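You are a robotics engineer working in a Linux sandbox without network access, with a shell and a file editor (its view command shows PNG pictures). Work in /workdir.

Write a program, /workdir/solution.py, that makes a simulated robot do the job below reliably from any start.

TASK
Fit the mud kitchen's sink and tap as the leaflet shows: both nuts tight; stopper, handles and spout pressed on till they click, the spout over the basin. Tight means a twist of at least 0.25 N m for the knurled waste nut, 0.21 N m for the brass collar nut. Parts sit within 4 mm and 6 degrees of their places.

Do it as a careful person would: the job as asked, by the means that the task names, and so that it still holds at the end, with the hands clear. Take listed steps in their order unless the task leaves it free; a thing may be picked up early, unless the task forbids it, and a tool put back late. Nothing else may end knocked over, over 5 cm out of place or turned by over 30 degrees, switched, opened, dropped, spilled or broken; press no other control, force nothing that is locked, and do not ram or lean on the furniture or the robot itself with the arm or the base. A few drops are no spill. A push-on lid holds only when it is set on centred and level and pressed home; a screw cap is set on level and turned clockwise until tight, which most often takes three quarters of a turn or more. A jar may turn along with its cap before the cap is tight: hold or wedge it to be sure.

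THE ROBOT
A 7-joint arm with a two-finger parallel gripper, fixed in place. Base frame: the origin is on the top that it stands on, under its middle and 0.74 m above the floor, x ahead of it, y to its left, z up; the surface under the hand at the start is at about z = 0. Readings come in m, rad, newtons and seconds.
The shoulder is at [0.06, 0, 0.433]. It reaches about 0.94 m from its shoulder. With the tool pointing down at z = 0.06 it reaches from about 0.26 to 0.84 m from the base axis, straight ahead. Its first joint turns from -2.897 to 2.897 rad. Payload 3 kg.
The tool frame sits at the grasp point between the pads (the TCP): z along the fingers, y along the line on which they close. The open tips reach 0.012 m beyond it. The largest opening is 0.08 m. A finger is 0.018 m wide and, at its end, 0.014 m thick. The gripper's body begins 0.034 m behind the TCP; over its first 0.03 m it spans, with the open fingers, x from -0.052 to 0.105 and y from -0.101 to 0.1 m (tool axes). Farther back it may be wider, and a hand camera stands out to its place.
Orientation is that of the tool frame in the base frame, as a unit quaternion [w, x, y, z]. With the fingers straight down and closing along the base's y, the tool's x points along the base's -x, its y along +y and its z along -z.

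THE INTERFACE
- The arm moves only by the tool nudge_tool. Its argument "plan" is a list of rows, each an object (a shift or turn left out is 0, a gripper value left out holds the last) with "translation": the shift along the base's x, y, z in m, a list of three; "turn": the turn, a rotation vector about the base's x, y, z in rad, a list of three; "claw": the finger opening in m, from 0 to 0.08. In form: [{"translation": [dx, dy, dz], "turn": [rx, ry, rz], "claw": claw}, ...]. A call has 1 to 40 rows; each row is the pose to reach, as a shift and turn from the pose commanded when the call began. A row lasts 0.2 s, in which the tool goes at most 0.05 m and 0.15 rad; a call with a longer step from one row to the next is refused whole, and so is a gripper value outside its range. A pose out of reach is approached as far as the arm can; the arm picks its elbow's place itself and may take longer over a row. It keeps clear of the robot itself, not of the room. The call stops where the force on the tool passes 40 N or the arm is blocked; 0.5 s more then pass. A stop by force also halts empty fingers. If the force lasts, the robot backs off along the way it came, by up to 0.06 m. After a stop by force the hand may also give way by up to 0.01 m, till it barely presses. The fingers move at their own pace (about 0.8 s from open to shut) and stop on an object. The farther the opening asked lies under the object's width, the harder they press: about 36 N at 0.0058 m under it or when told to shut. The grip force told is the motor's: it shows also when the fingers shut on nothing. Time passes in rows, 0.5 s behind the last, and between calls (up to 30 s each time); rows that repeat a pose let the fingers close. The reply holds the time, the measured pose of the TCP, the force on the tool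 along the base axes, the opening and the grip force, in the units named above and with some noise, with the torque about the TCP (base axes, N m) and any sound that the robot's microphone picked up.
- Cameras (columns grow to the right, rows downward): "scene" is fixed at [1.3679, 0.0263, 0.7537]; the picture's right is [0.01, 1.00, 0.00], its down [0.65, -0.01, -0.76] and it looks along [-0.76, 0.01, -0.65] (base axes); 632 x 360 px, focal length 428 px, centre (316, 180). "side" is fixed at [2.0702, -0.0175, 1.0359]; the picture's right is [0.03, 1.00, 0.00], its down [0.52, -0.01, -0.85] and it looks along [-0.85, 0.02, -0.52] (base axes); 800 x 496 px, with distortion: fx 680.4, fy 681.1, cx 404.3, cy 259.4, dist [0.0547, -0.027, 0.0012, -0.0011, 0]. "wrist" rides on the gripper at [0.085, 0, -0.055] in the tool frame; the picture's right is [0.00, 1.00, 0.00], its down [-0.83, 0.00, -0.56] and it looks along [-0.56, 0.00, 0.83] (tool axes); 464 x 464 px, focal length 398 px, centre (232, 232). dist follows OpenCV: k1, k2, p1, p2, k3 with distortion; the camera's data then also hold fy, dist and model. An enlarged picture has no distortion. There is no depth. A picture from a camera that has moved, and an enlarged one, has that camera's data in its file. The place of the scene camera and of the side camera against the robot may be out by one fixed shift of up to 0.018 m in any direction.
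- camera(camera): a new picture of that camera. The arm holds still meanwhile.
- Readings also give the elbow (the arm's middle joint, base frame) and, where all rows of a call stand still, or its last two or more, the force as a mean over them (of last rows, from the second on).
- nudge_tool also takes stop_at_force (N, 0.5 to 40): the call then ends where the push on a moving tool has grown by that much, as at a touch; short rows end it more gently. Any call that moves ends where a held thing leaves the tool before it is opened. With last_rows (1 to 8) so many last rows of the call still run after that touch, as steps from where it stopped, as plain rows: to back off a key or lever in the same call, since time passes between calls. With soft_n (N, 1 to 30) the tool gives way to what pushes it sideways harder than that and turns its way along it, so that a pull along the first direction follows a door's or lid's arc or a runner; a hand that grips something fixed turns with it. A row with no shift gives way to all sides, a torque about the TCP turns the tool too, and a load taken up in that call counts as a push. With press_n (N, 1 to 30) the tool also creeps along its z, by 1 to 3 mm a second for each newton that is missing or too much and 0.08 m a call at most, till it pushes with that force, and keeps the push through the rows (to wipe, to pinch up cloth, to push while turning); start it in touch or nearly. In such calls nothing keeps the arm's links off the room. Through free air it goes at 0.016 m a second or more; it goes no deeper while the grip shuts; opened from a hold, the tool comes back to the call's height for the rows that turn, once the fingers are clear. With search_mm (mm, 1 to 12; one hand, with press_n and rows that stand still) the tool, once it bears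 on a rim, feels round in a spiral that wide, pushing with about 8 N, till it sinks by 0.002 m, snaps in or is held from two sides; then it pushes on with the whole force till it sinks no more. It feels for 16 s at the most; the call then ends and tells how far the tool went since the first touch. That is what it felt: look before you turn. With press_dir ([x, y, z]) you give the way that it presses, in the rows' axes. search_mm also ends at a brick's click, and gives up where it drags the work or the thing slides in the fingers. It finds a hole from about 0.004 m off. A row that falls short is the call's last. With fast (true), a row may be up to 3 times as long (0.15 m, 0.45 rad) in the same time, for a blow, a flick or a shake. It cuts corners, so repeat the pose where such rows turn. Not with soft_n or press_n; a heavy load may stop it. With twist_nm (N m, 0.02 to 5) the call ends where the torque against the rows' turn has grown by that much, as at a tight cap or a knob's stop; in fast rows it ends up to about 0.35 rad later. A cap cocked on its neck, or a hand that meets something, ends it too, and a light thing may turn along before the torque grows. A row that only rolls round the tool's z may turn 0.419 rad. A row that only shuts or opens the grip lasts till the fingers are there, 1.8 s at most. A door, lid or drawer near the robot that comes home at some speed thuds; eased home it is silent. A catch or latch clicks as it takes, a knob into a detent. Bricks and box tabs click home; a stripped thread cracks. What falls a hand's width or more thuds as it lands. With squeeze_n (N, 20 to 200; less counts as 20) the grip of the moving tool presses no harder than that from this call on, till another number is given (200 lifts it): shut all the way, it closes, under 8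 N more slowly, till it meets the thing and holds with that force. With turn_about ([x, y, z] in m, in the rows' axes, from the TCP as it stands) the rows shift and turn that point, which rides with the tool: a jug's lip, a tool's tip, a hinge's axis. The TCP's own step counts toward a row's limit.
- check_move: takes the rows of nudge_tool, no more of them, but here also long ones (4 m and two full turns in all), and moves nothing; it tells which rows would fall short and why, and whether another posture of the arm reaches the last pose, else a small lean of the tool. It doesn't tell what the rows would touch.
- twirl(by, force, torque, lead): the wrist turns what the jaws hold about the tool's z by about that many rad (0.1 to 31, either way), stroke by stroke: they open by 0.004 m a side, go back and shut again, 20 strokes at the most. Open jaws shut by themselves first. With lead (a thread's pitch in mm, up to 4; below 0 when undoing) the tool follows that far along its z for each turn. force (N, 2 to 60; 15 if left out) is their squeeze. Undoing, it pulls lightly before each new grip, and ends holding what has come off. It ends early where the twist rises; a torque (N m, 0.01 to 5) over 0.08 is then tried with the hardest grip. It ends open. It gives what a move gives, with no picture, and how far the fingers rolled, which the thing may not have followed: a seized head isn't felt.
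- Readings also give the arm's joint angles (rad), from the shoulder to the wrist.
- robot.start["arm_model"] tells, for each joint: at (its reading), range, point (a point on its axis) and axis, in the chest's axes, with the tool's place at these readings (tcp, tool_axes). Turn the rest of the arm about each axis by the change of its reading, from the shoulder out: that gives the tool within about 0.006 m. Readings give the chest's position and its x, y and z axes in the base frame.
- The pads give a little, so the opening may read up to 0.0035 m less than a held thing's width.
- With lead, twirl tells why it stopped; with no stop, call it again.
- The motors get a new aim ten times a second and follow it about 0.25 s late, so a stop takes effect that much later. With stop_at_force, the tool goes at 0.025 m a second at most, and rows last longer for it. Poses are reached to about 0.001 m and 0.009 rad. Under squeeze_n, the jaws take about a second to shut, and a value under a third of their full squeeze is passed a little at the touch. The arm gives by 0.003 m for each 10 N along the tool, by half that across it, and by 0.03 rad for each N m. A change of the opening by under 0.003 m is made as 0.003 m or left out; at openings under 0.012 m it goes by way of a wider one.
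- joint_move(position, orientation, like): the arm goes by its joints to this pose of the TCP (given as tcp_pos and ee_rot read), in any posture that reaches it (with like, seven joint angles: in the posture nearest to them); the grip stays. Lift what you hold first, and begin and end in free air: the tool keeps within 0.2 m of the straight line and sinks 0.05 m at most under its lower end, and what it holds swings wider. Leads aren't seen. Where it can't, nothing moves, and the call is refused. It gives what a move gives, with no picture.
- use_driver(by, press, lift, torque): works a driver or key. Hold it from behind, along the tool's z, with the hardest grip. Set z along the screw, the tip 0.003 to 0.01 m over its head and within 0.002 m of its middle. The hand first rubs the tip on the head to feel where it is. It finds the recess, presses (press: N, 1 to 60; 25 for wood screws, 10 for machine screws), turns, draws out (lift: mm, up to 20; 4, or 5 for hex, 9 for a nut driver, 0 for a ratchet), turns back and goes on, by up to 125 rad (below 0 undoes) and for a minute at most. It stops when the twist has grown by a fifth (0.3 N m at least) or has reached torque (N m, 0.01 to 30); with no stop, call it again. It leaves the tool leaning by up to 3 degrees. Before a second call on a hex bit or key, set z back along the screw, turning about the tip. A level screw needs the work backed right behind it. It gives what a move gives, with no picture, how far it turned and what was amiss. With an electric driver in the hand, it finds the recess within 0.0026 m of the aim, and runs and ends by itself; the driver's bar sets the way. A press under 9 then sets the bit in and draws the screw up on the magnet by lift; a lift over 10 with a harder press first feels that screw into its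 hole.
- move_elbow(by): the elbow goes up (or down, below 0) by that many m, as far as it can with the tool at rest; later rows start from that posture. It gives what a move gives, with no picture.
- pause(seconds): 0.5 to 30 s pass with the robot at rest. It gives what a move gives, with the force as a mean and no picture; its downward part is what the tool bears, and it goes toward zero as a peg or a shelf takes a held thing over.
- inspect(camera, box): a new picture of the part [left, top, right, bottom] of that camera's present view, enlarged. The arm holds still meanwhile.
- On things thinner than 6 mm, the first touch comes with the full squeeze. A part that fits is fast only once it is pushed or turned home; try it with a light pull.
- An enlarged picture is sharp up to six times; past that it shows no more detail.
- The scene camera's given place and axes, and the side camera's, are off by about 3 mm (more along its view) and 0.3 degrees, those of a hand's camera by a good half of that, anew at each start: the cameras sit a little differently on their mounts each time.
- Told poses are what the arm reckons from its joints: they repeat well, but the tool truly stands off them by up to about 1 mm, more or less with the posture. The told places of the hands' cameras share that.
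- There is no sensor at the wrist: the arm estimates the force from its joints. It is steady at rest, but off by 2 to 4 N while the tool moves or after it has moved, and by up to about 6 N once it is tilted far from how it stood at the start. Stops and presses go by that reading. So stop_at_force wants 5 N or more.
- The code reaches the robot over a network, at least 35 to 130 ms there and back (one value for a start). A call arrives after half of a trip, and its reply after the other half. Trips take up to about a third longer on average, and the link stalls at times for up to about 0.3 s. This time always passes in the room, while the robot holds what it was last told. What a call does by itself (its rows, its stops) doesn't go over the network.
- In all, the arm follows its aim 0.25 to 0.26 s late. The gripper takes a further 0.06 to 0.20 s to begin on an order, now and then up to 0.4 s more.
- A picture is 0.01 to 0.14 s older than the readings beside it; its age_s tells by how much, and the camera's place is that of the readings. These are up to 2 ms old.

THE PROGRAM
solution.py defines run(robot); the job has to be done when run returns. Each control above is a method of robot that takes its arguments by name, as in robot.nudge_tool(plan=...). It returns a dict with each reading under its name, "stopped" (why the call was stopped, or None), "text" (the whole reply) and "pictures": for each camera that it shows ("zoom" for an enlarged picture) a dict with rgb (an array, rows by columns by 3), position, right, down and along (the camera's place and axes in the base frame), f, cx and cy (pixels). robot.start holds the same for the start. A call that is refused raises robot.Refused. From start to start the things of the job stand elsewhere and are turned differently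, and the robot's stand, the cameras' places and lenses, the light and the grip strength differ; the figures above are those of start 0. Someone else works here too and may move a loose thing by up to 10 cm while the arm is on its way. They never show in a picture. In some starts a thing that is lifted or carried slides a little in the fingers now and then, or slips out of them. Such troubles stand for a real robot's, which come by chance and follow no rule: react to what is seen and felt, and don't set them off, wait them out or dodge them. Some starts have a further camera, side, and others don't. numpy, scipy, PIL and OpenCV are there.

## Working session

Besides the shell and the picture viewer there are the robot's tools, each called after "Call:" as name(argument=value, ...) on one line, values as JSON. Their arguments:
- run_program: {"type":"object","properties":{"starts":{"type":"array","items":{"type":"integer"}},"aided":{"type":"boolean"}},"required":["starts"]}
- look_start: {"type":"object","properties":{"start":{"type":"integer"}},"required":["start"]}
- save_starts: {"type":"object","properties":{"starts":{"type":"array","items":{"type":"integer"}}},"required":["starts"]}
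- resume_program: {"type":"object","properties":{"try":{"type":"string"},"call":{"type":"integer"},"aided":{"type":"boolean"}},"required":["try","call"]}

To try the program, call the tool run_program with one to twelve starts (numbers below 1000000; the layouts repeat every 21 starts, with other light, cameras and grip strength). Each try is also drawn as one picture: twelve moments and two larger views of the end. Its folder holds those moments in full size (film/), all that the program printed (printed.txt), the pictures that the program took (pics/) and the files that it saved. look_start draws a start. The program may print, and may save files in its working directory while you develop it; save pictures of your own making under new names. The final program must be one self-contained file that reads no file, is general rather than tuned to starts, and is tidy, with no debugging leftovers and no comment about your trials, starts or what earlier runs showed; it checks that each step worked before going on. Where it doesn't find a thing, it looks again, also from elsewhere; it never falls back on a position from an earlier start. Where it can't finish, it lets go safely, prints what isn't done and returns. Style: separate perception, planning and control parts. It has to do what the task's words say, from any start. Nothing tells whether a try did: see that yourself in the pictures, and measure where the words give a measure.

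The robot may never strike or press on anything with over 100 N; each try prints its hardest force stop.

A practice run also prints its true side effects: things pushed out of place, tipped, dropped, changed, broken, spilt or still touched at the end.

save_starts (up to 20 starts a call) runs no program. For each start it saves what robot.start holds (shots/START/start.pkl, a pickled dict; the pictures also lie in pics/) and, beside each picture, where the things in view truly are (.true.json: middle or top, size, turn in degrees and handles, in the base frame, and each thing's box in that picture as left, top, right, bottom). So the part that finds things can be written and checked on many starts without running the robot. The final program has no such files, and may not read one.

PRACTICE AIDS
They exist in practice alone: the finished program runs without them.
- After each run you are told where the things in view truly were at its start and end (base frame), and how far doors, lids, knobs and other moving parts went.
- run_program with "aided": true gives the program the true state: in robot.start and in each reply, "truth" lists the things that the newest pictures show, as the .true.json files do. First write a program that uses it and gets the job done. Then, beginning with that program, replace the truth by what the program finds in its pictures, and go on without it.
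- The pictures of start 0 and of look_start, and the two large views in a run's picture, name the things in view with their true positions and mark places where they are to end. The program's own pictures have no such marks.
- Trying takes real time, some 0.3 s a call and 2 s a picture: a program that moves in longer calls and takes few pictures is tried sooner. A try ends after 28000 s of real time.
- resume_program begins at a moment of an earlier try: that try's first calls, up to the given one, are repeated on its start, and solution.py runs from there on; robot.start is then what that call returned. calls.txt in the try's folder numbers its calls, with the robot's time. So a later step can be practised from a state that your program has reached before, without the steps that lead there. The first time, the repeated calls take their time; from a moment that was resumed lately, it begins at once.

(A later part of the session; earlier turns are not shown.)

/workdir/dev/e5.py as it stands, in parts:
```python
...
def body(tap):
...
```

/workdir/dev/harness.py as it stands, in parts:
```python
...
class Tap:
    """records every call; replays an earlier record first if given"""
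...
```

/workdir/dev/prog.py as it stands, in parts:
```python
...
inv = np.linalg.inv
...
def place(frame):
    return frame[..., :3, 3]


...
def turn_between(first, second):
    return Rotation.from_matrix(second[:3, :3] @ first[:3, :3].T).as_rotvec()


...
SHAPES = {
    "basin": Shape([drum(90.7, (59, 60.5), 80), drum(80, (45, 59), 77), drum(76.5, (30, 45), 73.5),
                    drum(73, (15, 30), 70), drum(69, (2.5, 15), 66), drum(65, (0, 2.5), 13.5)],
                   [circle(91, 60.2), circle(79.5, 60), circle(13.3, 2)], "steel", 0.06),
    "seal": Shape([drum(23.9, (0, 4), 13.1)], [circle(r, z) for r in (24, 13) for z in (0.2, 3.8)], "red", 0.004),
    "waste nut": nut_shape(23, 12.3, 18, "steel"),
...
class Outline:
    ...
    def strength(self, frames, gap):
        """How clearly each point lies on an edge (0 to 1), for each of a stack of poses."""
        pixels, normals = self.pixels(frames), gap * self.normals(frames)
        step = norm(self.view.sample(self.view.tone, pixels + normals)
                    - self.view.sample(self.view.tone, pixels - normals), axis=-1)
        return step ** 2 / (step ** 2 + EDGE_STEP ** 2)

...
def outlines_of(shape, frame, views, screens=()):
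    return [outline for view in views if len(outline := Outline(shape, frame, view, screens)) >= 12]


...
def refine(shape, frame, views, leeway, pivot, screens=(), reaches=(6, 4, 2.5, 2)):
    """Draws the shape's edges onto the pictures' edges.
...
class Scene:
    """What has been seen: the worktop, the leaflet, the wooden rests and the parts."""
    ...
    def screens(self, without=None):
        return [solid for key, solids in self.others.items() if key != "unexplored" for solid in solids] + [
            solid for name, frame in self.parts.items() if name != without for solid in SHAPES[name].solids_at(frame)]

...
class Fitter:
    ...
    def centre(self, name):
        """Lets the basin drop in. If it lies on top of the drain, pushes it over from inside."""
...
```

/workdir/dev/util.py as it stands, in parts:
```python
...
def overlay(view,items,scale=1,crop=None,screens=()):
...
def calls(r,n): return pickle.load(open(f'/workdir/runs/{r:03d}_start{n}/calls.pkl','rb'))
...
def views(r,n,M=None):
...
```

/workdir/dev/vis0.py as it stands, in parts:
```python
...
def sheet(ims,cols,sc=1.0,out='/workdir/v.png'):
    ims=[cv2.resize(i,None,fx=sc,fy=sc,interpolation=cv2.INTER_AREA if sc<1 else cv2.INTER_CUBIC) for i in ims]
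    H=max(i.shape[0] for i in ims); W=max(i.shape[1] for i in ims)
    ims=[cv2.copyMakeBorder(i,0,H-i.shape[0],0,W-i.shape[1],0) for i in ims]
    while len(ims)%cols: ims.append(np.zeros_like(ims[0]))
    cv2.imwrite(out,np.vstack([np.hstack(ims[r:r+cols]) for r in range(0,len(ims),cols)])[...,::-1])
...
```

```bash
cd /workdir/dev; ls; cat build.sh mk.sh harness.py r1.py r2.py e4.py e5.py sum.sh t.sh 2>/dev/null; cat ed.py dbg.py util.py ov.py rp.py
```

```text
W0.npy
W6.npy
build.sh
c6.npy
dbg.py
e1.py
e2.py
e3.py
e4.py
e5.py
ed.py
harness.py
kin1.py
last.sh
lib0.py
lib1.py
m1.py
m10.py
m11.py
m2.py
m3.py
m4.py
m5.py
m6.py
m7.py
m8.py
m9.py
mk.sh
mont.py
mount0.npy
mount6.npy
n1.py
n10.py
n11.py
n2.py
n3.py
n4.py
n5.py
n6.py
n7.py
n8.py
n9.py
notes.pkl
ov.py
p1.py
p2.py
p3.py
p4.py
p5.py
p6.py
p7.py
plan_all.py
prog.py
r1.py
r2.py
rp.py
s.sh
say.txt
sum.sh
t.sh
util.py
vis0.py
cd /workdir; cat src/[a-z]_*.py > dev/prog.py
cd /workdir; sh dev/build.sh; cat dev/prog.py dev/harness.py dev/$1.py > solution.py; python -c "import ast;ast.parse(open('solution.py').read())"


import pickle as _pk
def say(*a):
    with open('say.txt','a') as f: print(*a,file=f)
np.set_printoptions(precision=3,suppress=True,linewidth=220)
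class Tap:
    """records every call; replays an earlier record first if given"""
    def __init__(s,robot,replay=None,upto=0):
        s.r=robot; s.Refused=robot.Refused if robot else RuntimeError; s.log=[]; s.old=[]; s.start=robot.start if robot else None
        if replay:
            d=_pk.load(open(replay,'rb')); s.start=d['start']; s.old=d['calls'][:upto]
    def __getattr__(s,name):
        def f(**k):
            n=len(s.log)
            if n<len(s.old):
                nm,k0,r=s.old[n]
                assert nm==name,(n,nm,name)
                k=k0
            else:
                try: r=getattr(s.r,name)(**k)
                except s.Refused as e: r=e
            s.log.append((name,k,r))
            if isinstance(r,Exception): say(n+1,name,'REFUSED',r); raise r
            if 'tcp_pos' in r and name!='pause':
                known=('clock','tcp_pos','ee_rot','wrist_force','moment','gripper_width','grasp_force','joint angles','elbow','chest position','chest axes',"joints allow a turn about the tool's z of",'mean force','stops so far')
                extra=[l[:160] for l in r['text'].split('\n') if l.split(':')[0] not in known]
                say('  ',n+1,name[:5],len(k.get('plan',[])),{a:b for a,b in k.items() if a not in('plan','like','position','orientation')} or '','t%.0f'%r['clock'],np.round(np.array(r['tcp_pos'])*1e3,1),'F',r['wrist_force'],'w',r['gripper_width'],'q3 %.2f q5 %.2f'%(r['joint angles'][2],r['joint angles'][4]),*extra)
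            return r
        return f
    def save(s): _pk.dump(dict(start=s.start,calls=s.log),open('calls.pkl','wb'))
NOTES=[]; TAP=[None]
def _p(f): return np.round(place(f)*1e3,1)
def note(kind,*a):
    n=len(TAP[0].log) if TAP[0] else 0
    if kind=='confirm':
        name,sup,col,f,old,pivot,vs=a; R=(old if pivot is None else pivot)[:3,:3]
        NOTES.append((n,name,f,[v.camera for v in vs]))
        say('*',n,'confirm',name,'sup %.2f col %.2f'%(sup,col),_p(f),'d',np.round((place(f)-place(old))@R*1e3,1),'r',np.round(turn_between(old,f)@R,3))
    elif kind=='search': say('*',n,'search',a[0],'%.2f'%a[1],None if a[2] is None else (_p(a[2]),round(float(np.degrees(yaw_of(a[2]))))))
    elif kind=='local': NOTES.append((n,'worktop',a[1],[a[3].camera])); say('*',n,'local %.2f'%a[0],np.round(place(inv(a[2])@a[1])*1e3,2))
    elif kind=='calibrated': say('*',n,'W',_p(a[0]),np.degrees(turn_between(np.eye(4),a[0])),'mount',_p(a[1])); NOTES.append((n,'calib',a[0],a[1]))
    elif kind=='leaflet': say('*',n,'leaflet %.2f'%a[0],_p(a[1]))
    else: say('*',n,kind,*[np.round(x,4) if isinstance(x,(float,tuple,np.ndarray)) else x for x in a])
def devrun(robot,body,replay=None,upto=0):
    import traceback,time,builtins
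    tap=TAP[0]=Tap(robot,replay,upto); t=time.time()
    globals()['print']=lambda *a,**k: builtins.print(*a,**k) if k else (say('#',*a),builtins.print(*a))
    try: body(tap)
    except Exception: say(traceback.format_exc())
    finally:
        say('real time %.0f'%(time.time()-t)); tap.save(); _pk.dump(NOTES,open('notes.pkl','wb'))

def resumed(tap,done):
    """survey from the record, then go on from the present state"""
    f=Fitter(tap); f.survey(); tap.old=[]; f.hand.reading=tap.r.start; f.hand.aim=f.hand.tool
    for n in done: f.scene.parts[n]=f.scene.seat(n)
    return f
_run=run
_inst=Fitter.install
def _install(s,name): say('=====',name); _inst(s,name)
Fitter.install=_install
def body(tap): _run(tap)
def run(robot): devrun(robot,body)
def body(tap):
    f=Fitter(tap); f.survey()
    for name in list(PARTS)[4:]:
        say('=====',name); f.install(name)
def run(robot): devrun(robot,body)
def body(tap):
    f=resumed(tap,list(PARTS)[4:]); say('===== spout'); f.install('spout')
def run(robot): devrun(robot,body,'/workdir/runs/038_start6/calls.pkl',60)
TN={'basin':'small steel basin','seal':'red waste seal','waste nut':'knurled waste nut','stopper':'black sink stopper','gasket':'black tap gasket','bridge':'chrome tap bridge','collar nut':'brass collar nut','red handle':'red tap handle','blue handle':'blue tap handle','spout':'swan neck spout'}
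def body(tap):
    f=Fitter(tap); f.survey(); h=f.hand; sc=f.scene; gone=set()
    for rnd in range(2):
      for name in ('collar nut','waste nut','red handle','bridge','blue handle','stopper','gasket'):
        if name in gone: continue
        stage='take'
        try:
            f.take(name); t0=h.reading['clock']; o=place(h.tool); stage='lift'; h.rise(LIFT); f.measure_hold(); g1=f.grip
            stage='carry'; seat=f.planner.seat(h.aim,sc,name,f.grip); f.travel(shifted(seat,(PARTS[name].over-PARTS[name].set_on+15)*MM*UP)@f.grip); f.measure_hold(); g2=f.grip
            stage='back'; f.travel(shifted(f.origin@f.grip,LIFT*UP)); f.measure_hold(); g3=f.grip
            d=lambda g:(np.round(place(inv(g)@f.first_grip@pose())*0+ (place(inv(g))-place(inv(f.first_grip)))*1e3,1).tolist(),np.round(turn_between(inv(f.first_grip),inv(g)),2).tolist())
            big=max(norm(place(inv(g))-place(inv(f.first_grip))) for g in (g1,g2,g3))>0.0018
            say('EV',name,*(['slid',d(g1),d(g2),d(g3)] if big else ['ok'])); stage='down'; f.put_back()
        except Trouble as t:
            say('EV',name,'TROUBLE',stage,str(t)[:60],'at',np.round((place(h.tool)-o)*1e3),'dt %.1f'%(h.reading['clock']-t0),'W',np.round(place(inv(sc.worktop)@h.tool)*1e3))
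            p=place(h.tool)
            try: f.recover(name)
            except Trouble: pass
            if f.held: f.put_back(); continue
            f.view(p*(1,1,0),0.45); r=tap.r.camera(camera='wrist'); tt=r['truth']; tt=tt['things'] if isinstance(tt,dict) else tt
            e=[x for x in tt if x['name']==TN[name]]; say('EV landed',[(x['centre'],x['tilt'],x['foot_top_z']) for x in e],'from',np.round(p,3))
            if e and e[0]['tilt']<5 and e[0]['foot_top_z'][0]<0.022: sc.parts[name]=level((*e[0]['centre'][:2],e[0]['foot_top_z'][0]),np.radians(e[0]['yaw']))
            else: gone.add(name); sc.parts.pop(name,None)
def run(robot): devrun(robot,body)
cd /workdir; for d in runs/$1_start*; do echo "--- $d"; sed 's/  */ /g; s/\[ /[/g; s/confirm //; s/array//g; s/stopped in row/STOP/; s/q3.*q5 [-0-9.]*//; s/(the readings are from after.*//; s/stop_at_force/saf/; s/nudge //; s/; the commanded.*//' $d/say.txt | grep -v "is fitted" | grep -E '^#|sup 0\.[0-4]|col 0\.[0-4]|passed its limit|left the tool|REFUSED|Error|blocked|out of reach|thud|crack|search.* 0\.[0-5]|real time' | cut -c1-140; done
cd /workdir; sed -n "/===== ${2:-gasket}/,/===== ${3:-zzz}/p" runs/$1/say.txt | sed 's/  */ /g; s/\[ /[/g; s/confirm //; s/array//g; s/stopped in row/STOP/; s/the force on the tool changed by as much as was asked; the commanded.*//; s/q3.*q5 [-0-9.]*//; s/(the readings are from after.*//; s/stop_at_force/saf/; s/nudge //' | cut -c1-140 | grep -v -e File -e '~~~'
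def sub(f,a,b,n=1):
    s=open(f).read(); assert a in s,(f,a); open(f,'w').write(s.replace(a,b) if n==0 else s.replace(a,b,n))
def between(f,a,b,new):
    s=open(f).read(); i=s.index(a); j=s.index(b,i) if b else len(s); open(f,'w').write(s[:i]+new+s[j:])
A,B,C,D,E,G,H=['/workdir/src/'+x for x in ('a_geometry.py','b_world.py','c_perception.py','d_finders.py','e_planning.py','g_control.py','h_job.py')]
"""state after the survey of a record"""
from util import *
import prog
class Rep:
    Refused=RuntimeError
    def __init__(s,r,n): d=calls(r,n); s.start=d['start']; s.c=d['calls']; s.i=0
    def __getattr__(s,name):
        def f(**k):
            nm,_,r=s.c[s.i]; s.i+=1; assert nm==name,(s.i,nm,name); return r
        return f
prog.note=lambda *a:None
def surveyed(r,n,done=0):
    f=Fitter(Rep(r,n)); f.survey()
    for nm in list(PARTS)[:done]: f.scene.parts[nm]=f.scene.seat(nm)
    return f
import sys,pickle,glob,json; sys.path.insert(0,'/workdir/dev')
import numpy as np, cv2
from prog import *
from vis0 import sheet
np.set_printoptions(precision=2,suppress=True,linewidth=200)
def L(r,n=6): return pickle.load(open(f'/workdir/runs/{r:03d}_start{n}/log.pkl','rb'))
def truth0(n):
    T={}
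    for f in glob.glob(f'/workdir/shots/{n}/pics/*.true.json'):
        for t in json.load(open(f))['things']: T[t['name']]=t
    return T
ca=unit(np.array([-0.5625,0,0.8268])); M0=np.eye(4); M0[:3,:3]=np.c_[[0,1,0],np.cross(ca,[0,1,0]),ca]; M0[:3,3]=[.085,0,-.055]
C6=np.array([1.41,0.59,0.48,2.89,1.17,0.63])*1e-3
M6=np.load('/workdir/dev/mount6.npy')
def V(e,M=M6):
    T=np.eye(4); T[:3,:3]=e['R']; T[:3,3]=e['p']; return View(e['pic'],T,e['w'],M)
def overlay(view,items,scale=1,crop=None,screens=()):
    im=view.rgb.copy(); o=np.zeros(2)
    if crop is not None:
        c,h=crop; o=np.clip(np.round(c-h),0,464-2*h).astype(int); im=im[o[1]:o[1]+2*h,o[0]:o[0]+2*h]; scale=scale*232/h
    im=cv2.resize(im,None,fx=scale,fy=scale,interpolation=cv2.INTER_CUBIC)
    for sh,T in items:
        ol=Outline(sh,T,view,screens)
        for u in (ol.pixels(T)-o)*scale-0.5: cv2.circle(im,tuple(np.round(u*16).astype(int).tolist()),14,(255,255,0),-1,cv2.LINE_AA,4)
    return im
TN={'basin':'small steel basin','seal':'red waste seal','waste nut':'knurled waste nut','stopper':'black sink stopper','gasket':'black tap gasket','bridge':'chrome tap bridge','collar nut':'brass collar nut','red handle':'red tap handle','blue handle':'blue tap handle','spout':'swan neck spout'}
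def true_pose(T,name):
    t=T[TN[name]]
    if name=='spout':
        g=T['black tap gasket']; u=heading(np.radians(t['yaw']+90))
        if (np.array(t['centre'])-g['centre'])@u<0: u=-u
        return level([*(np.array(t['centre'])+u*0.0405)[:2],0.01],np.arctan2(-u[1],-u[0]))
    return level([*t['centre'][:2],t['foot_top_z'][0]],np.radians(t['yaw']))
def calls(r,n): return pickle.load(open(f'/workdir/runs/{r:03d}_start{n}/calls.pkl','rb'))
def told_mount(start):
    p=start['pictures']['wrist']; return inv(tool_pose(start))@pose(p['position'],Rotation.from_matrix(np.c_[p['right'],p['down'],p['along']]).as_rotvec())
def views(r,n,M=None):
    d=calls(r,n); out=[]; last=d['start']; M=told_mount(last) if M is None else M
    for i,(name,k,rep) in enumerate(d['calls']):
        if isinstance(rep,Exception): continue
        if 'tcp_pos' in rep: last=rep
        for cam,p in rep.get('pictures',{}).items():
            if cam in('wrist','zoom'): v=View(p,tool_pose(last),last['gripper_width'],M); v.n=i+1; out.append(v)
    return out
"""ov.py run start call[:name][:z] ... : overlays of the noted fits"""
from util import *
import os
r,n=int(sys.argv[1]),int(sys.argv[2]); N=pickle.load(open(f'/workdir/runs/{r:03d}_start{n}/notes.pkl','rb'))
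Vs={v.n:v for v in views(r,n)}; ims=[]
for a in sys.argv[3:]:
    zoom=a.endswith('z'); raw=a.startswith('r'); c=int(a.strip('zr')); v=Vs[c]; items=[]
    for e in N:
        if e[0]==c and e[1]!='calib':
            v.camera=e[3][-1]; items.append((WORKTOP if e[1]=='worktop' else SHAPES[e[1]],e[2]))
    crop=(v.project(spot(items[0][1],z=items[0][0].top/2)),120) if zoom and items else None
    im=overlay(v,[] if raw else items,1,crop); cv2.putText(im,a,(5,20),0,0.6,(255,0,255),2); ims.append(im)
sheet(ims,min(4,len(ims)),0.85 if len(ims)>3 else 1)
"""offline replay: rp.py run start [upto] ; runs the present code against a record"""
import sys,os; os.chdir('/workdir/dev'); 
if os.path.exists('say.txt'): os.remove('say.txt')
exec(open('/workdir/solution.py').read())
class R:
    Refused=RuntimeError; start=None
    def __getattr__(s,n):
        def f(**k): say('LIVE',n,{a:b for a,b in k.items() if a!='plan'},k.get('plan',[0])[-1]); raise SystemExit
        return f
Tap.save=lambda s:None
try: devrun(R(),body,f'/workdir/runs/{int(sys.argv[1]):03d}_start{sys.argv[2]}/calls.pkl',int(sys.argv[3]) if len(sys.argv)>3 else 10**6)
except SystemExit: pass
```

```bash
cd /workdir/dev; sh build.sh; python - <<'E'
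from util import *
a=cv2.imread('/workdir/start0/pics/000_side.png')[...,::-1]
Vs={v.n:v for v in views(41,3)}; V7={v.n:v for v in views(41,7)}
print([n for n in Vs if n>295][:12],[n for n in V7 if n>400])
ims=[Vs[302].rgb,Vs[305].rgb,V7[415].rgb,V7[419].rgb]
row=np.hstack([cv2.resize(i,(330,330)) for i in ims])
a=cv2.resize(a,(1320,818))[60:700]
cv2.imwrite('/workdir/v.png',np.vstack([a,row])[...,::-1])
E
sed -n 1,12p vis0.py
```

```text
[296, 302, 305, 309, 312, 316, 319, 322, 325, 329, 333, 338] [404, 407, 411, 415, 419, 427, 430, 439, 442, 451, 454, 463]
from lib0 import *
from scipy.optimize import least_squares
from scipy.ndimage import gaussian_filter1d
def corrected(e,c):
    """picture e with camera correction c (shift, turn in the camera's own axes)"""
    p=e['pic']; A=np.c_[p['right'],p['down'],p['along']]; u,_,vt=np.linalg.svd(A); A=u@vt
    B=A@rv(c[3:6]); return dict(p,position=p['position']+A@c[:3],right=B[:,0],down=B[:,1],along=B[:,2])
def circle(c,r,n=72):
    a=np.linspace(0,2*np.pi,n,endpoint=False); d=np.c_[np.cos(a),np.sin(a),0*a]
    return np.asarray(c)+r*d,np.c_[-np.sin(a),np.cos(a),0*a]
def edges(pic,P,T,reach,feat=None):
    uv=project(pic,P); t=project(pic,P+1e-4*T)-uv; t/=np.linalg.norm(t,axis=1)[:,None]; n=np.c_[-t[:,1],t[:,0]]
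```

View /workdir/v.png

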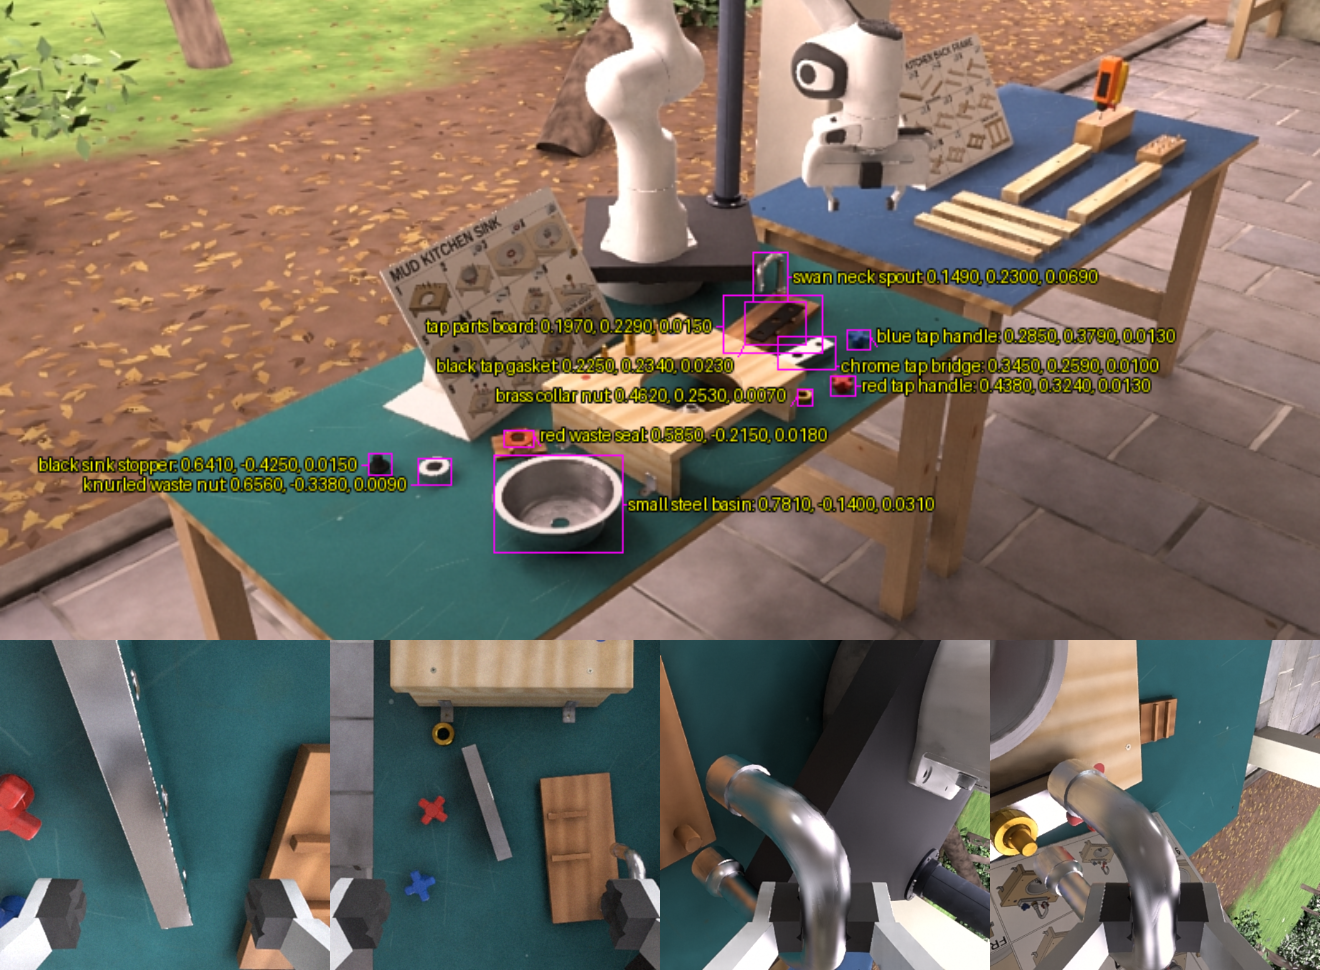

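```bash
cd /workdir/dev; ls ../runs | tail -22 | tr '\n' ' '; python - <<'E'
from util import *
for r,n in [(40,1),(40,2),(40,3),(40,4),(40,5),(41,1),(41,3),(41,5),(41,7),(41,4)]:
    try: d=calls(r,n)
    except Exception as e: continue
    for i,(nm,k,rep) in enumerate(d['calls']):
        if nm=='nudge_tool' and abs(k['plan'][0].get('claw',0)-0.0445)<1e-4:
            nx=d['calls'][i+1][2]
            print(r,n,i+1,rep['gripper_width'],rep['grasp_force'],rep['tcp_pos'][2],rep['stopped'],'|',nx['gripper_width'],nx['grasp_force'],nx['stopped'])
E
sh t.sh 041_start7 spout | head -50
```

```text
035_start0 035_start6 036_start6 037_start0 037_start6 038_start0 038_start6 039_start6 040_start1 040_start2 040_start3 040_start4 041_start1 041_start3 041_start5 041_start7 042_start10 042_start11 042_start3 042_start7 042_start8 042_start9 40 1 73 0.0443 0.9 0.0291 None | 0.0443 1.5 None
40 3 67 0.0441 0.8 0.0292 None | 0.0441 1.7 None
40 4 73 0.0448 1.2 0.0287 None | 0.0448 1.1 None
41 1 72 0.0443 1.5 0.029 None | 0.0443 0.7 None
41 3 68 0.0441 1.0 0.0293 None | 0.0441 1.2 None
41 5 68 0.0449 0.1 0.0283 None | 0.0449 0.1 None
41 5 92 0.0449 0.0 0.0284 None | 0.0449 0.1 None
41 5 115 0.0459 1.1 0.0288 None | 0.0381 8.6 stopped in row 1: the held thing left the tool; the commanded pose is now the measured one
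41 5 135 0.0449 0.0 0.0312 None | 0.0449 0.1 None
41 7 70 0.0446 1.7 0.0286 stopped in row 4: the held thing left the tool; the commanded pose is now the measured one | 0.0446 2.2 None
===== spout
 405 11 t842 [233.1 207. 158.2] F [-1.5, -1.0, 1.2] w 0.0499 
* 407 spout sup 0.69 col 0.99 [166. 215.3 10.4] d [-0.6 0.5 -0. ] r [0.001 -0. -0.021]
 408 3 t845 [222.4 197.6 144.7] F [-1.5, 0.4, 3.1] w 0.0499 
 409 9 {'saf': 10} t847 [201.3 177.9 116.7] F [-1.1, 1.0, 1.3] w 0.0499 
* 411 spout sup 0.56 col 0.98 [166.3 215.4 10.4] d [0.2 0.3 0. ] r [0. -0. -0.008]
 412 4 t850 [200.8 178.1 116.5] F [-1.3, 1.2, 1.2] w 0.0149 
 413 6 t852 [200.5 178.6 156.9] F [-1.4, 1.0, 1.0] w 0.0149 
* 415 spout sup 0.76 col 1.00 [163.6 213.7 49.7] d [-0.1 1.9 3.1] r [-0.003 0.02 -0.014]
 416 27 t861 [499.6 -1.4 299.5] F [-0.6, -0.6, -1.0] w 0.0146 
 417 2 t862 [491.3 -1.5 272.3] F [-0.4, -0.6, -0.6] w 0.0146 
* 419 spout sup 0.46 col 1.00 [448.3 -42.4 165.7] d [-11.2 0.7 -0.6] r [-0.002 -0.107 0.002]
 420 2 {'saf': 7} t864 [490.9 0.6 269. ] F [-1.0, -0.3, -1.7] w 0.0146 
 421 1 {'saf': 7} t865 [491.1 1.3 264.9] F [-1.0, 0.2, -0.7] w 0.0146 
 422 1 {'saf': 7} t866 [491.2 2.1 261.7] F [-1.4, -0.8, -1.4] w 0.0146 
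 423 1 {'saf': 7} t867 [491.2 1.9 261.6] F [-1.1, -1.0, -1.0] w 0.0146 
 424 7 {'saf': 7} t868 [491.7 2.1 261.2] F [-0.8, -0.9, -0.1] w 0.0146  STOP 2: 
* 424 set on spout 152.9834 [-0.231 -0.089 16.983]
# the spout does not go onto its seat; trying again
 425 8 {'saf': 28} t870 [491.6 1.9 301.6] F [-2.2, -0.6, -1.1] w 0.0146 
* 427 spout sup 0.42 col 1.00 [472.1 -29.6 185.5] d [2.8 -0.2 7.8] r [0.005 0.071 0.003]
 428 4 t873 [491.4 2.4 274.1] F [-0.2, 0.0, -0.2] w 0.0146 
* 430 spout sup 0.49 col 1.00 [462.2 -32.8 163.6] d [7.2 0.2 7.2] r [-0.005 0.074 0.002]
 431 2 {'saf': 7} t875 [490.2 -0.2 271.3] F [-1.5, 0.3, -0.6] w 0.0146 
 432 1 {'saf': 7} t876 [489.9 -1.4 267.3] F [-0.5, -0.1, -0.6] w 0.0146 
 433 1 {'saf': 7} t876 [489.7 -2.3 263.7] F [-1.3, 0.1, 0.6] w 0.0146 
 434 1 {'saf': 7} t877 [488.9 -1.7 261.2] F [0.0, -0.4, -0.7] w 0.0146 
 435 1 {'saf': 7} t878 [489.6 -2. 259.6] F [-0.5, -0.7, 0.2] w 0.0146 
 436 6 {'saf': 7} t879 [489.6 -1.4 254.9] F [0.3, -0.5, -0.1] w 0.0146  STOP 4: 
* 436 set on spout 146.8262 [0.966 0.081 10.826]
# the spout does not go onto its seat; trying again
 437 8 {'saf': 28} t881 [488.6 -1.6 294.4] F [-2.0, -0.6, -1.3] w 0.0146 
* 439 spout sup 0.52 col 1.00 [445.8 -42.6 187.5] d [-6.7 -0.3 2.6] r [-0.008 -0.052 0.009]
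 440 3 t884 [492.3 1.1 275. ] F [-1.0, -1.7, -0.3] w 0.0146 
* 442 spout sup 0.50 col 1.00 [458.8 -38.6 165.3] d [-7.1 0.7 2.5] r [-0.011 -0.045 0.01 ]
 443 1 {'saf': 7} t886 [492.7 2.3 271.9] F [-1.0, -1.4, -0.9] w 0.0146 
 444 1 {'saf': 7} t887 [493.3 2.2 268.9] F [-0.5, -0.4, -0.9] w 0.0146 
 445 1 {'saf': 7} t888 [492.3 2.2 265.4] F [-1.3, -0.5, -0.2] w 0.0146 
 446 1 {'saf': 7} t888 [492.2 2.4 261.6] F [-0.9, 0.2, -0.7] w 0.0146 
 447 1 {'saf': 7} t889 [493.2 1.8 260.6] F [-1.8, 0.5, -0.7] w 0.0146 
 448 6 {'saf': 7} t890 [494.2 2. 257.3] F [-1.2, 0.6, 0.2] w 0.0146  STOP 3: 
* 448 set on spout 149.4076 [0.683 -1.024 13.408]
# the spout does not go onto its seat; trying again
 449 8 {'saf': 28} t892 [492.9 2.4 297.7] F [-0.9, 0.3, -1.8] w 0.0146 
* 451 spout sup 0.55 col 1.00 [457. -36.9 187.6] d [-8.3 0.3 1.6] r [-0.012 -0.068 0.013]
 452 2 t895 [492.4 2.1 274.9] F [-0.4, 0.0, -0.4] w 0.0146 
* 454 spout sup 0.52 col 1.00 [457.6 -37.1 164.1] d [-9.8 -0.2 0.8] r [-0.002 -0.082 0.008]
 455 1 {'saf': 7} t897 [492.5 2. 271.3] F [0.0, 0.1, -0.2] w 0.0146 
 456 1 {'saf': 7} t897 [492.5 1.9 267.6] F [-0.9, 0.2, -0.7] w 0.0146 
 457 1 {'saf': 7} t898 [491.8 3.5 264.3] F [0.1, -1.2, -1.4] w 0.0146 
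```

```bash
cd /workdir/dev; python ov.py 41 7 411 415 419 427
```

```text
(no output)
```

View /workdir/v.png

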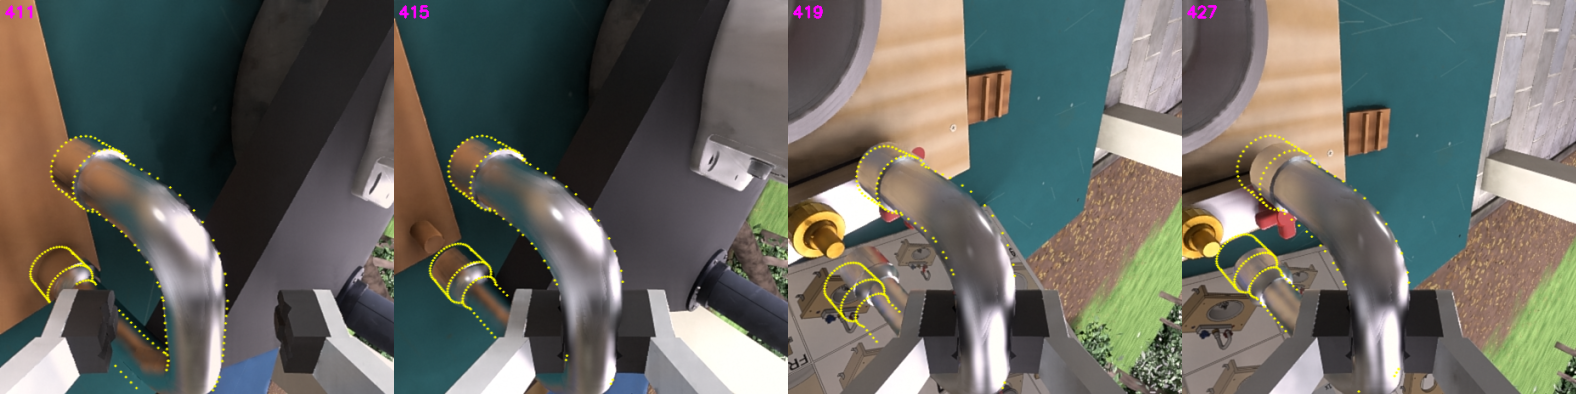

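```bash
cd /workdir/dev; cat > q1.py <<'E'
from util import *
import copy,time
N=pickle.load(open('/workdir/runs/041_start7/notes.pkl','rb')); M=[e for e in N if e[1]=='calib'][0][3]
Vs={v.n:v for v in views(41,7,M)}
P={e[0]:e[2] for e in N if e[1]=='spout'}
def intool(v):
    v=copy.copy(v); v.camera=inv(v.tool)@v.camera; v.tool=np.eye(4); return v
h0=inv(Vs[415].tool)@P[415]; sh=SHAPES['spout']
def stack(ch):
    c=np.tile(np.eye(4),(len(ch),1,1)); c[:,:3,:3]=Rotation.from_rotvec(ch[:,3:]).as_matrix(); c[:,:3,3]=ch[:,:3]; return c
ims=[]
for grp in ([419],[427],[419,427],[419,427,430]):
    vs=[intool(Vs[n]) for n in grp]; ol=outlines_of(sh,h0,vs); rng=np.random.default_rng(0); t=time.time()
    spread=np.array([.004,.001,.005,.08,.1,.03])
    ch=rng.normal(size=(3000,6))*spread
    for gap,sc in((4,.4),(3,.25),(2,.15),(1.5,.08),(1.2,.05),(1.2,0)):
        m=sum(o.strength(stack(ch)@h0,gap).mean(1) for o in ol)/len(ol)
        top=ch[np.argsort(-m)[:60]]; ch=np.vstack([top,np.repeat(top,20,0)+rng.normal(size=(1200,6))*spread*sc])
    res=[]
    for c in top[:1]:
        f,s=refine(sh,stack(c[None])[0]@h0,vs,(.003,.001,.003,.04,.06,.02),np.eye(4),(),(2.5,2))
        d=f@inv(h0); print(grp,'%.2f %.2f'%(m.max(),s),place(d)*1e3,turn_between(np.eye(4),d),'foot',(place(f)-place(h0))*1e3,'%.1fs'%(time.time()-t))
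    ims.append(overlay(vs[0],[(sh,f)],1,(np.array([150,290]),160)))
sheet(ims,4,0.85)
E
python q1.py
```

```text
[419] 0.74 0.80 [-3.4  -0.03  2.11] [-0.06 -0.02  0.  ] foot [-4.84  4.5   5.41] 0.4s
[427] 0.74 0.78 [-3.51 -0.04  2.4 ] [-0.05 -0.03 -0.01] foot [-6.08  4.07  4.63] 0.4s
[419, 427] 0.69 0.77 [-3.46 -0.02  2.51] [-0.06 -0.03 -0.01] foot [-6.34  4.92  5.28] 0.7s
[419, 427, 430] 0.69 0.78 [-3.47 -0.04  2.45] [-0.06 -0.03 -0.01] foot [-6.4   4.83  5.12] 1.0s
```

View /workdir/v.png

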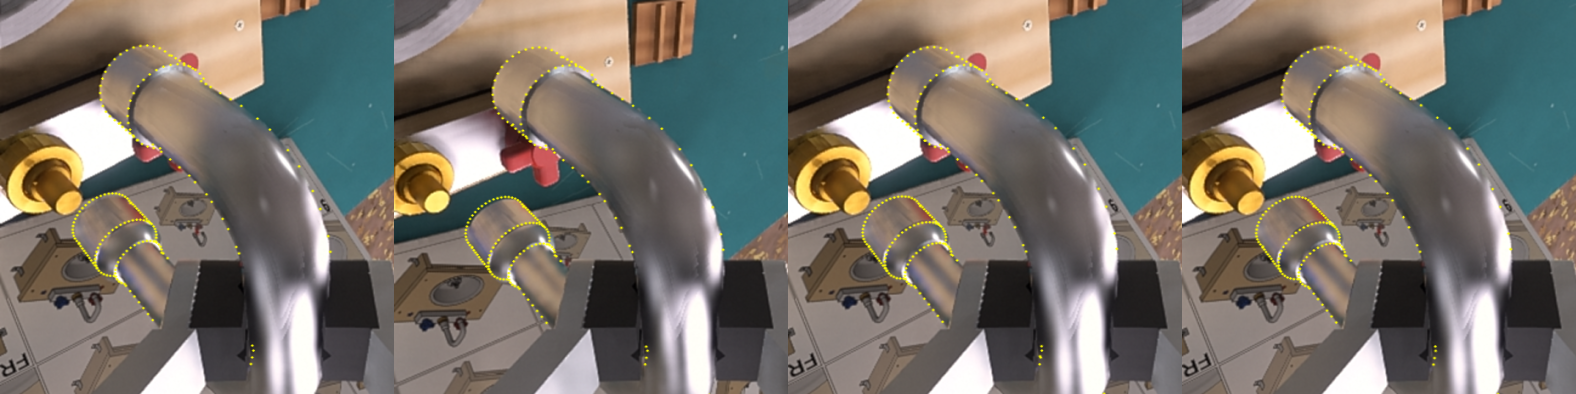

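```bash
cd /workdir/dev; nproc; free -g | head -2; cat > q2.py <<'E'
"""dump the inputs of all fits made by confirm in a replay"""
import sys,os,copy; os.chdir('/workdir/dev')
r,n,b=int(sys.argv[1]),int(sys.argv[2]),sys.argv[3]
exec(open('prog.py').read()); exec(open('harness.py').read()); exec(open(b+'.py').read())
say=lambda *a:None
OUT=[]; _c=Scene.confirm
def confirm(s,name,views,leeway,search=None,pivot=None,shape=None):
    e=dict(n=len(TAP[0].log),name=name,frame=s.parts[name],views=[dict(pic=dict(rgb=v.rgb,f=v.focal,cx=v.centre[0],cy=v.centre[1]),tool=v.tool,opening=v.opening,mount=inv(v.tool)@v.camera) for v in views],leeway=leeway,search=search,pivot=pivot,sq=shape is not None,screens=[(x.low,x.high,x.radius,x.bore,x.frame) for x in s.screens(name)],W=s.worktop)
    ok=_c(s,name,views,leeway,search,pivot,shape); e['old']=LAST[0]; OUT.append(e); return ok
Scene.confirm=confirm; LAST=[None]
def note(kind,*a):
    if kind=='confirm': LAST[0]=(a[3],a[1])
class R:
    Refused=RuntimeError; start=None
    def __getattr__(s,n): raise SystemExit
tap=TAP[0]=Tap(R(),f'/workdir/runs/{r:03d}_start{n}/calls.pkl',10**6)
print=lambda *a:None
try: body(tap)
except BaseException as e: pass
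_pk.dump(OUT,open(f'/tmp/fits_{r}_{n}.pkl','wb')); sys.stdout.write(f'{r} {n} {len(OUT)} {len(tap.log)}/{len(tap.old)}\n')
E
export OMP_NUM_THREADS=1 OPENBLAS_NUM_THREADS=1; (for a in "41 1 r1" "41 3 r1" "41 5 r1" "41 7 r1" "40 4 r1" "42 8 e5" "42 11 e5" "42 9 e5" "42 10 e5" "42 3 e5"; do echo $a; done) | xargs -P 3 -L1 python q2.py
```

```text
2
               total        used        free      shared  buff/cache   available
Mem:               3           0           3           0           0           3
41 5 20 151/151
41 3 40 394/394
41 1 55 403/403
41 7 66 472/472
40 4 4 60/425
42 8 18 133/403
42 10 20 132/132
42 3 8 81/405Traceback (most recent call last):
  File "/workdir/dev/q2.py", line 16, in <module>
    tap=TAP[0]=Tap(R(),f'/workdir/runs/{r:03d}_start{n}/calls.pkl',10**6)
               ~~~^^^^^^^^^^^^^^^^^^^^^^^^^^^^^^^^^^^^^^^^^^^^^^^^^^^^^^^
  File "<string>", line 12, in __init__
AttributeError: Can't get attribute 'Refused' on <module '__main__' from '/workdir/dev/q2.py'>
Traceback (most recent call last):
  File "/workdir/dev/q2.py", line 16, in <module>
    tap=TAP[0]=Tap(R(),f'/workdir/runs/{r:03d}_start{n}/calls.pkl',10**6)
               ~~~^^^^^^^^^^^^^^^^^^^^^^^^^^^^^^^^^^^^^^^^^^^^^^^^^^^^^^^
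  File "<string>", line 12, in __init__
AttributeError: Can't get attribute 'Refused' on <module '__main__' from '/workdir/dev/q2.py'>
```

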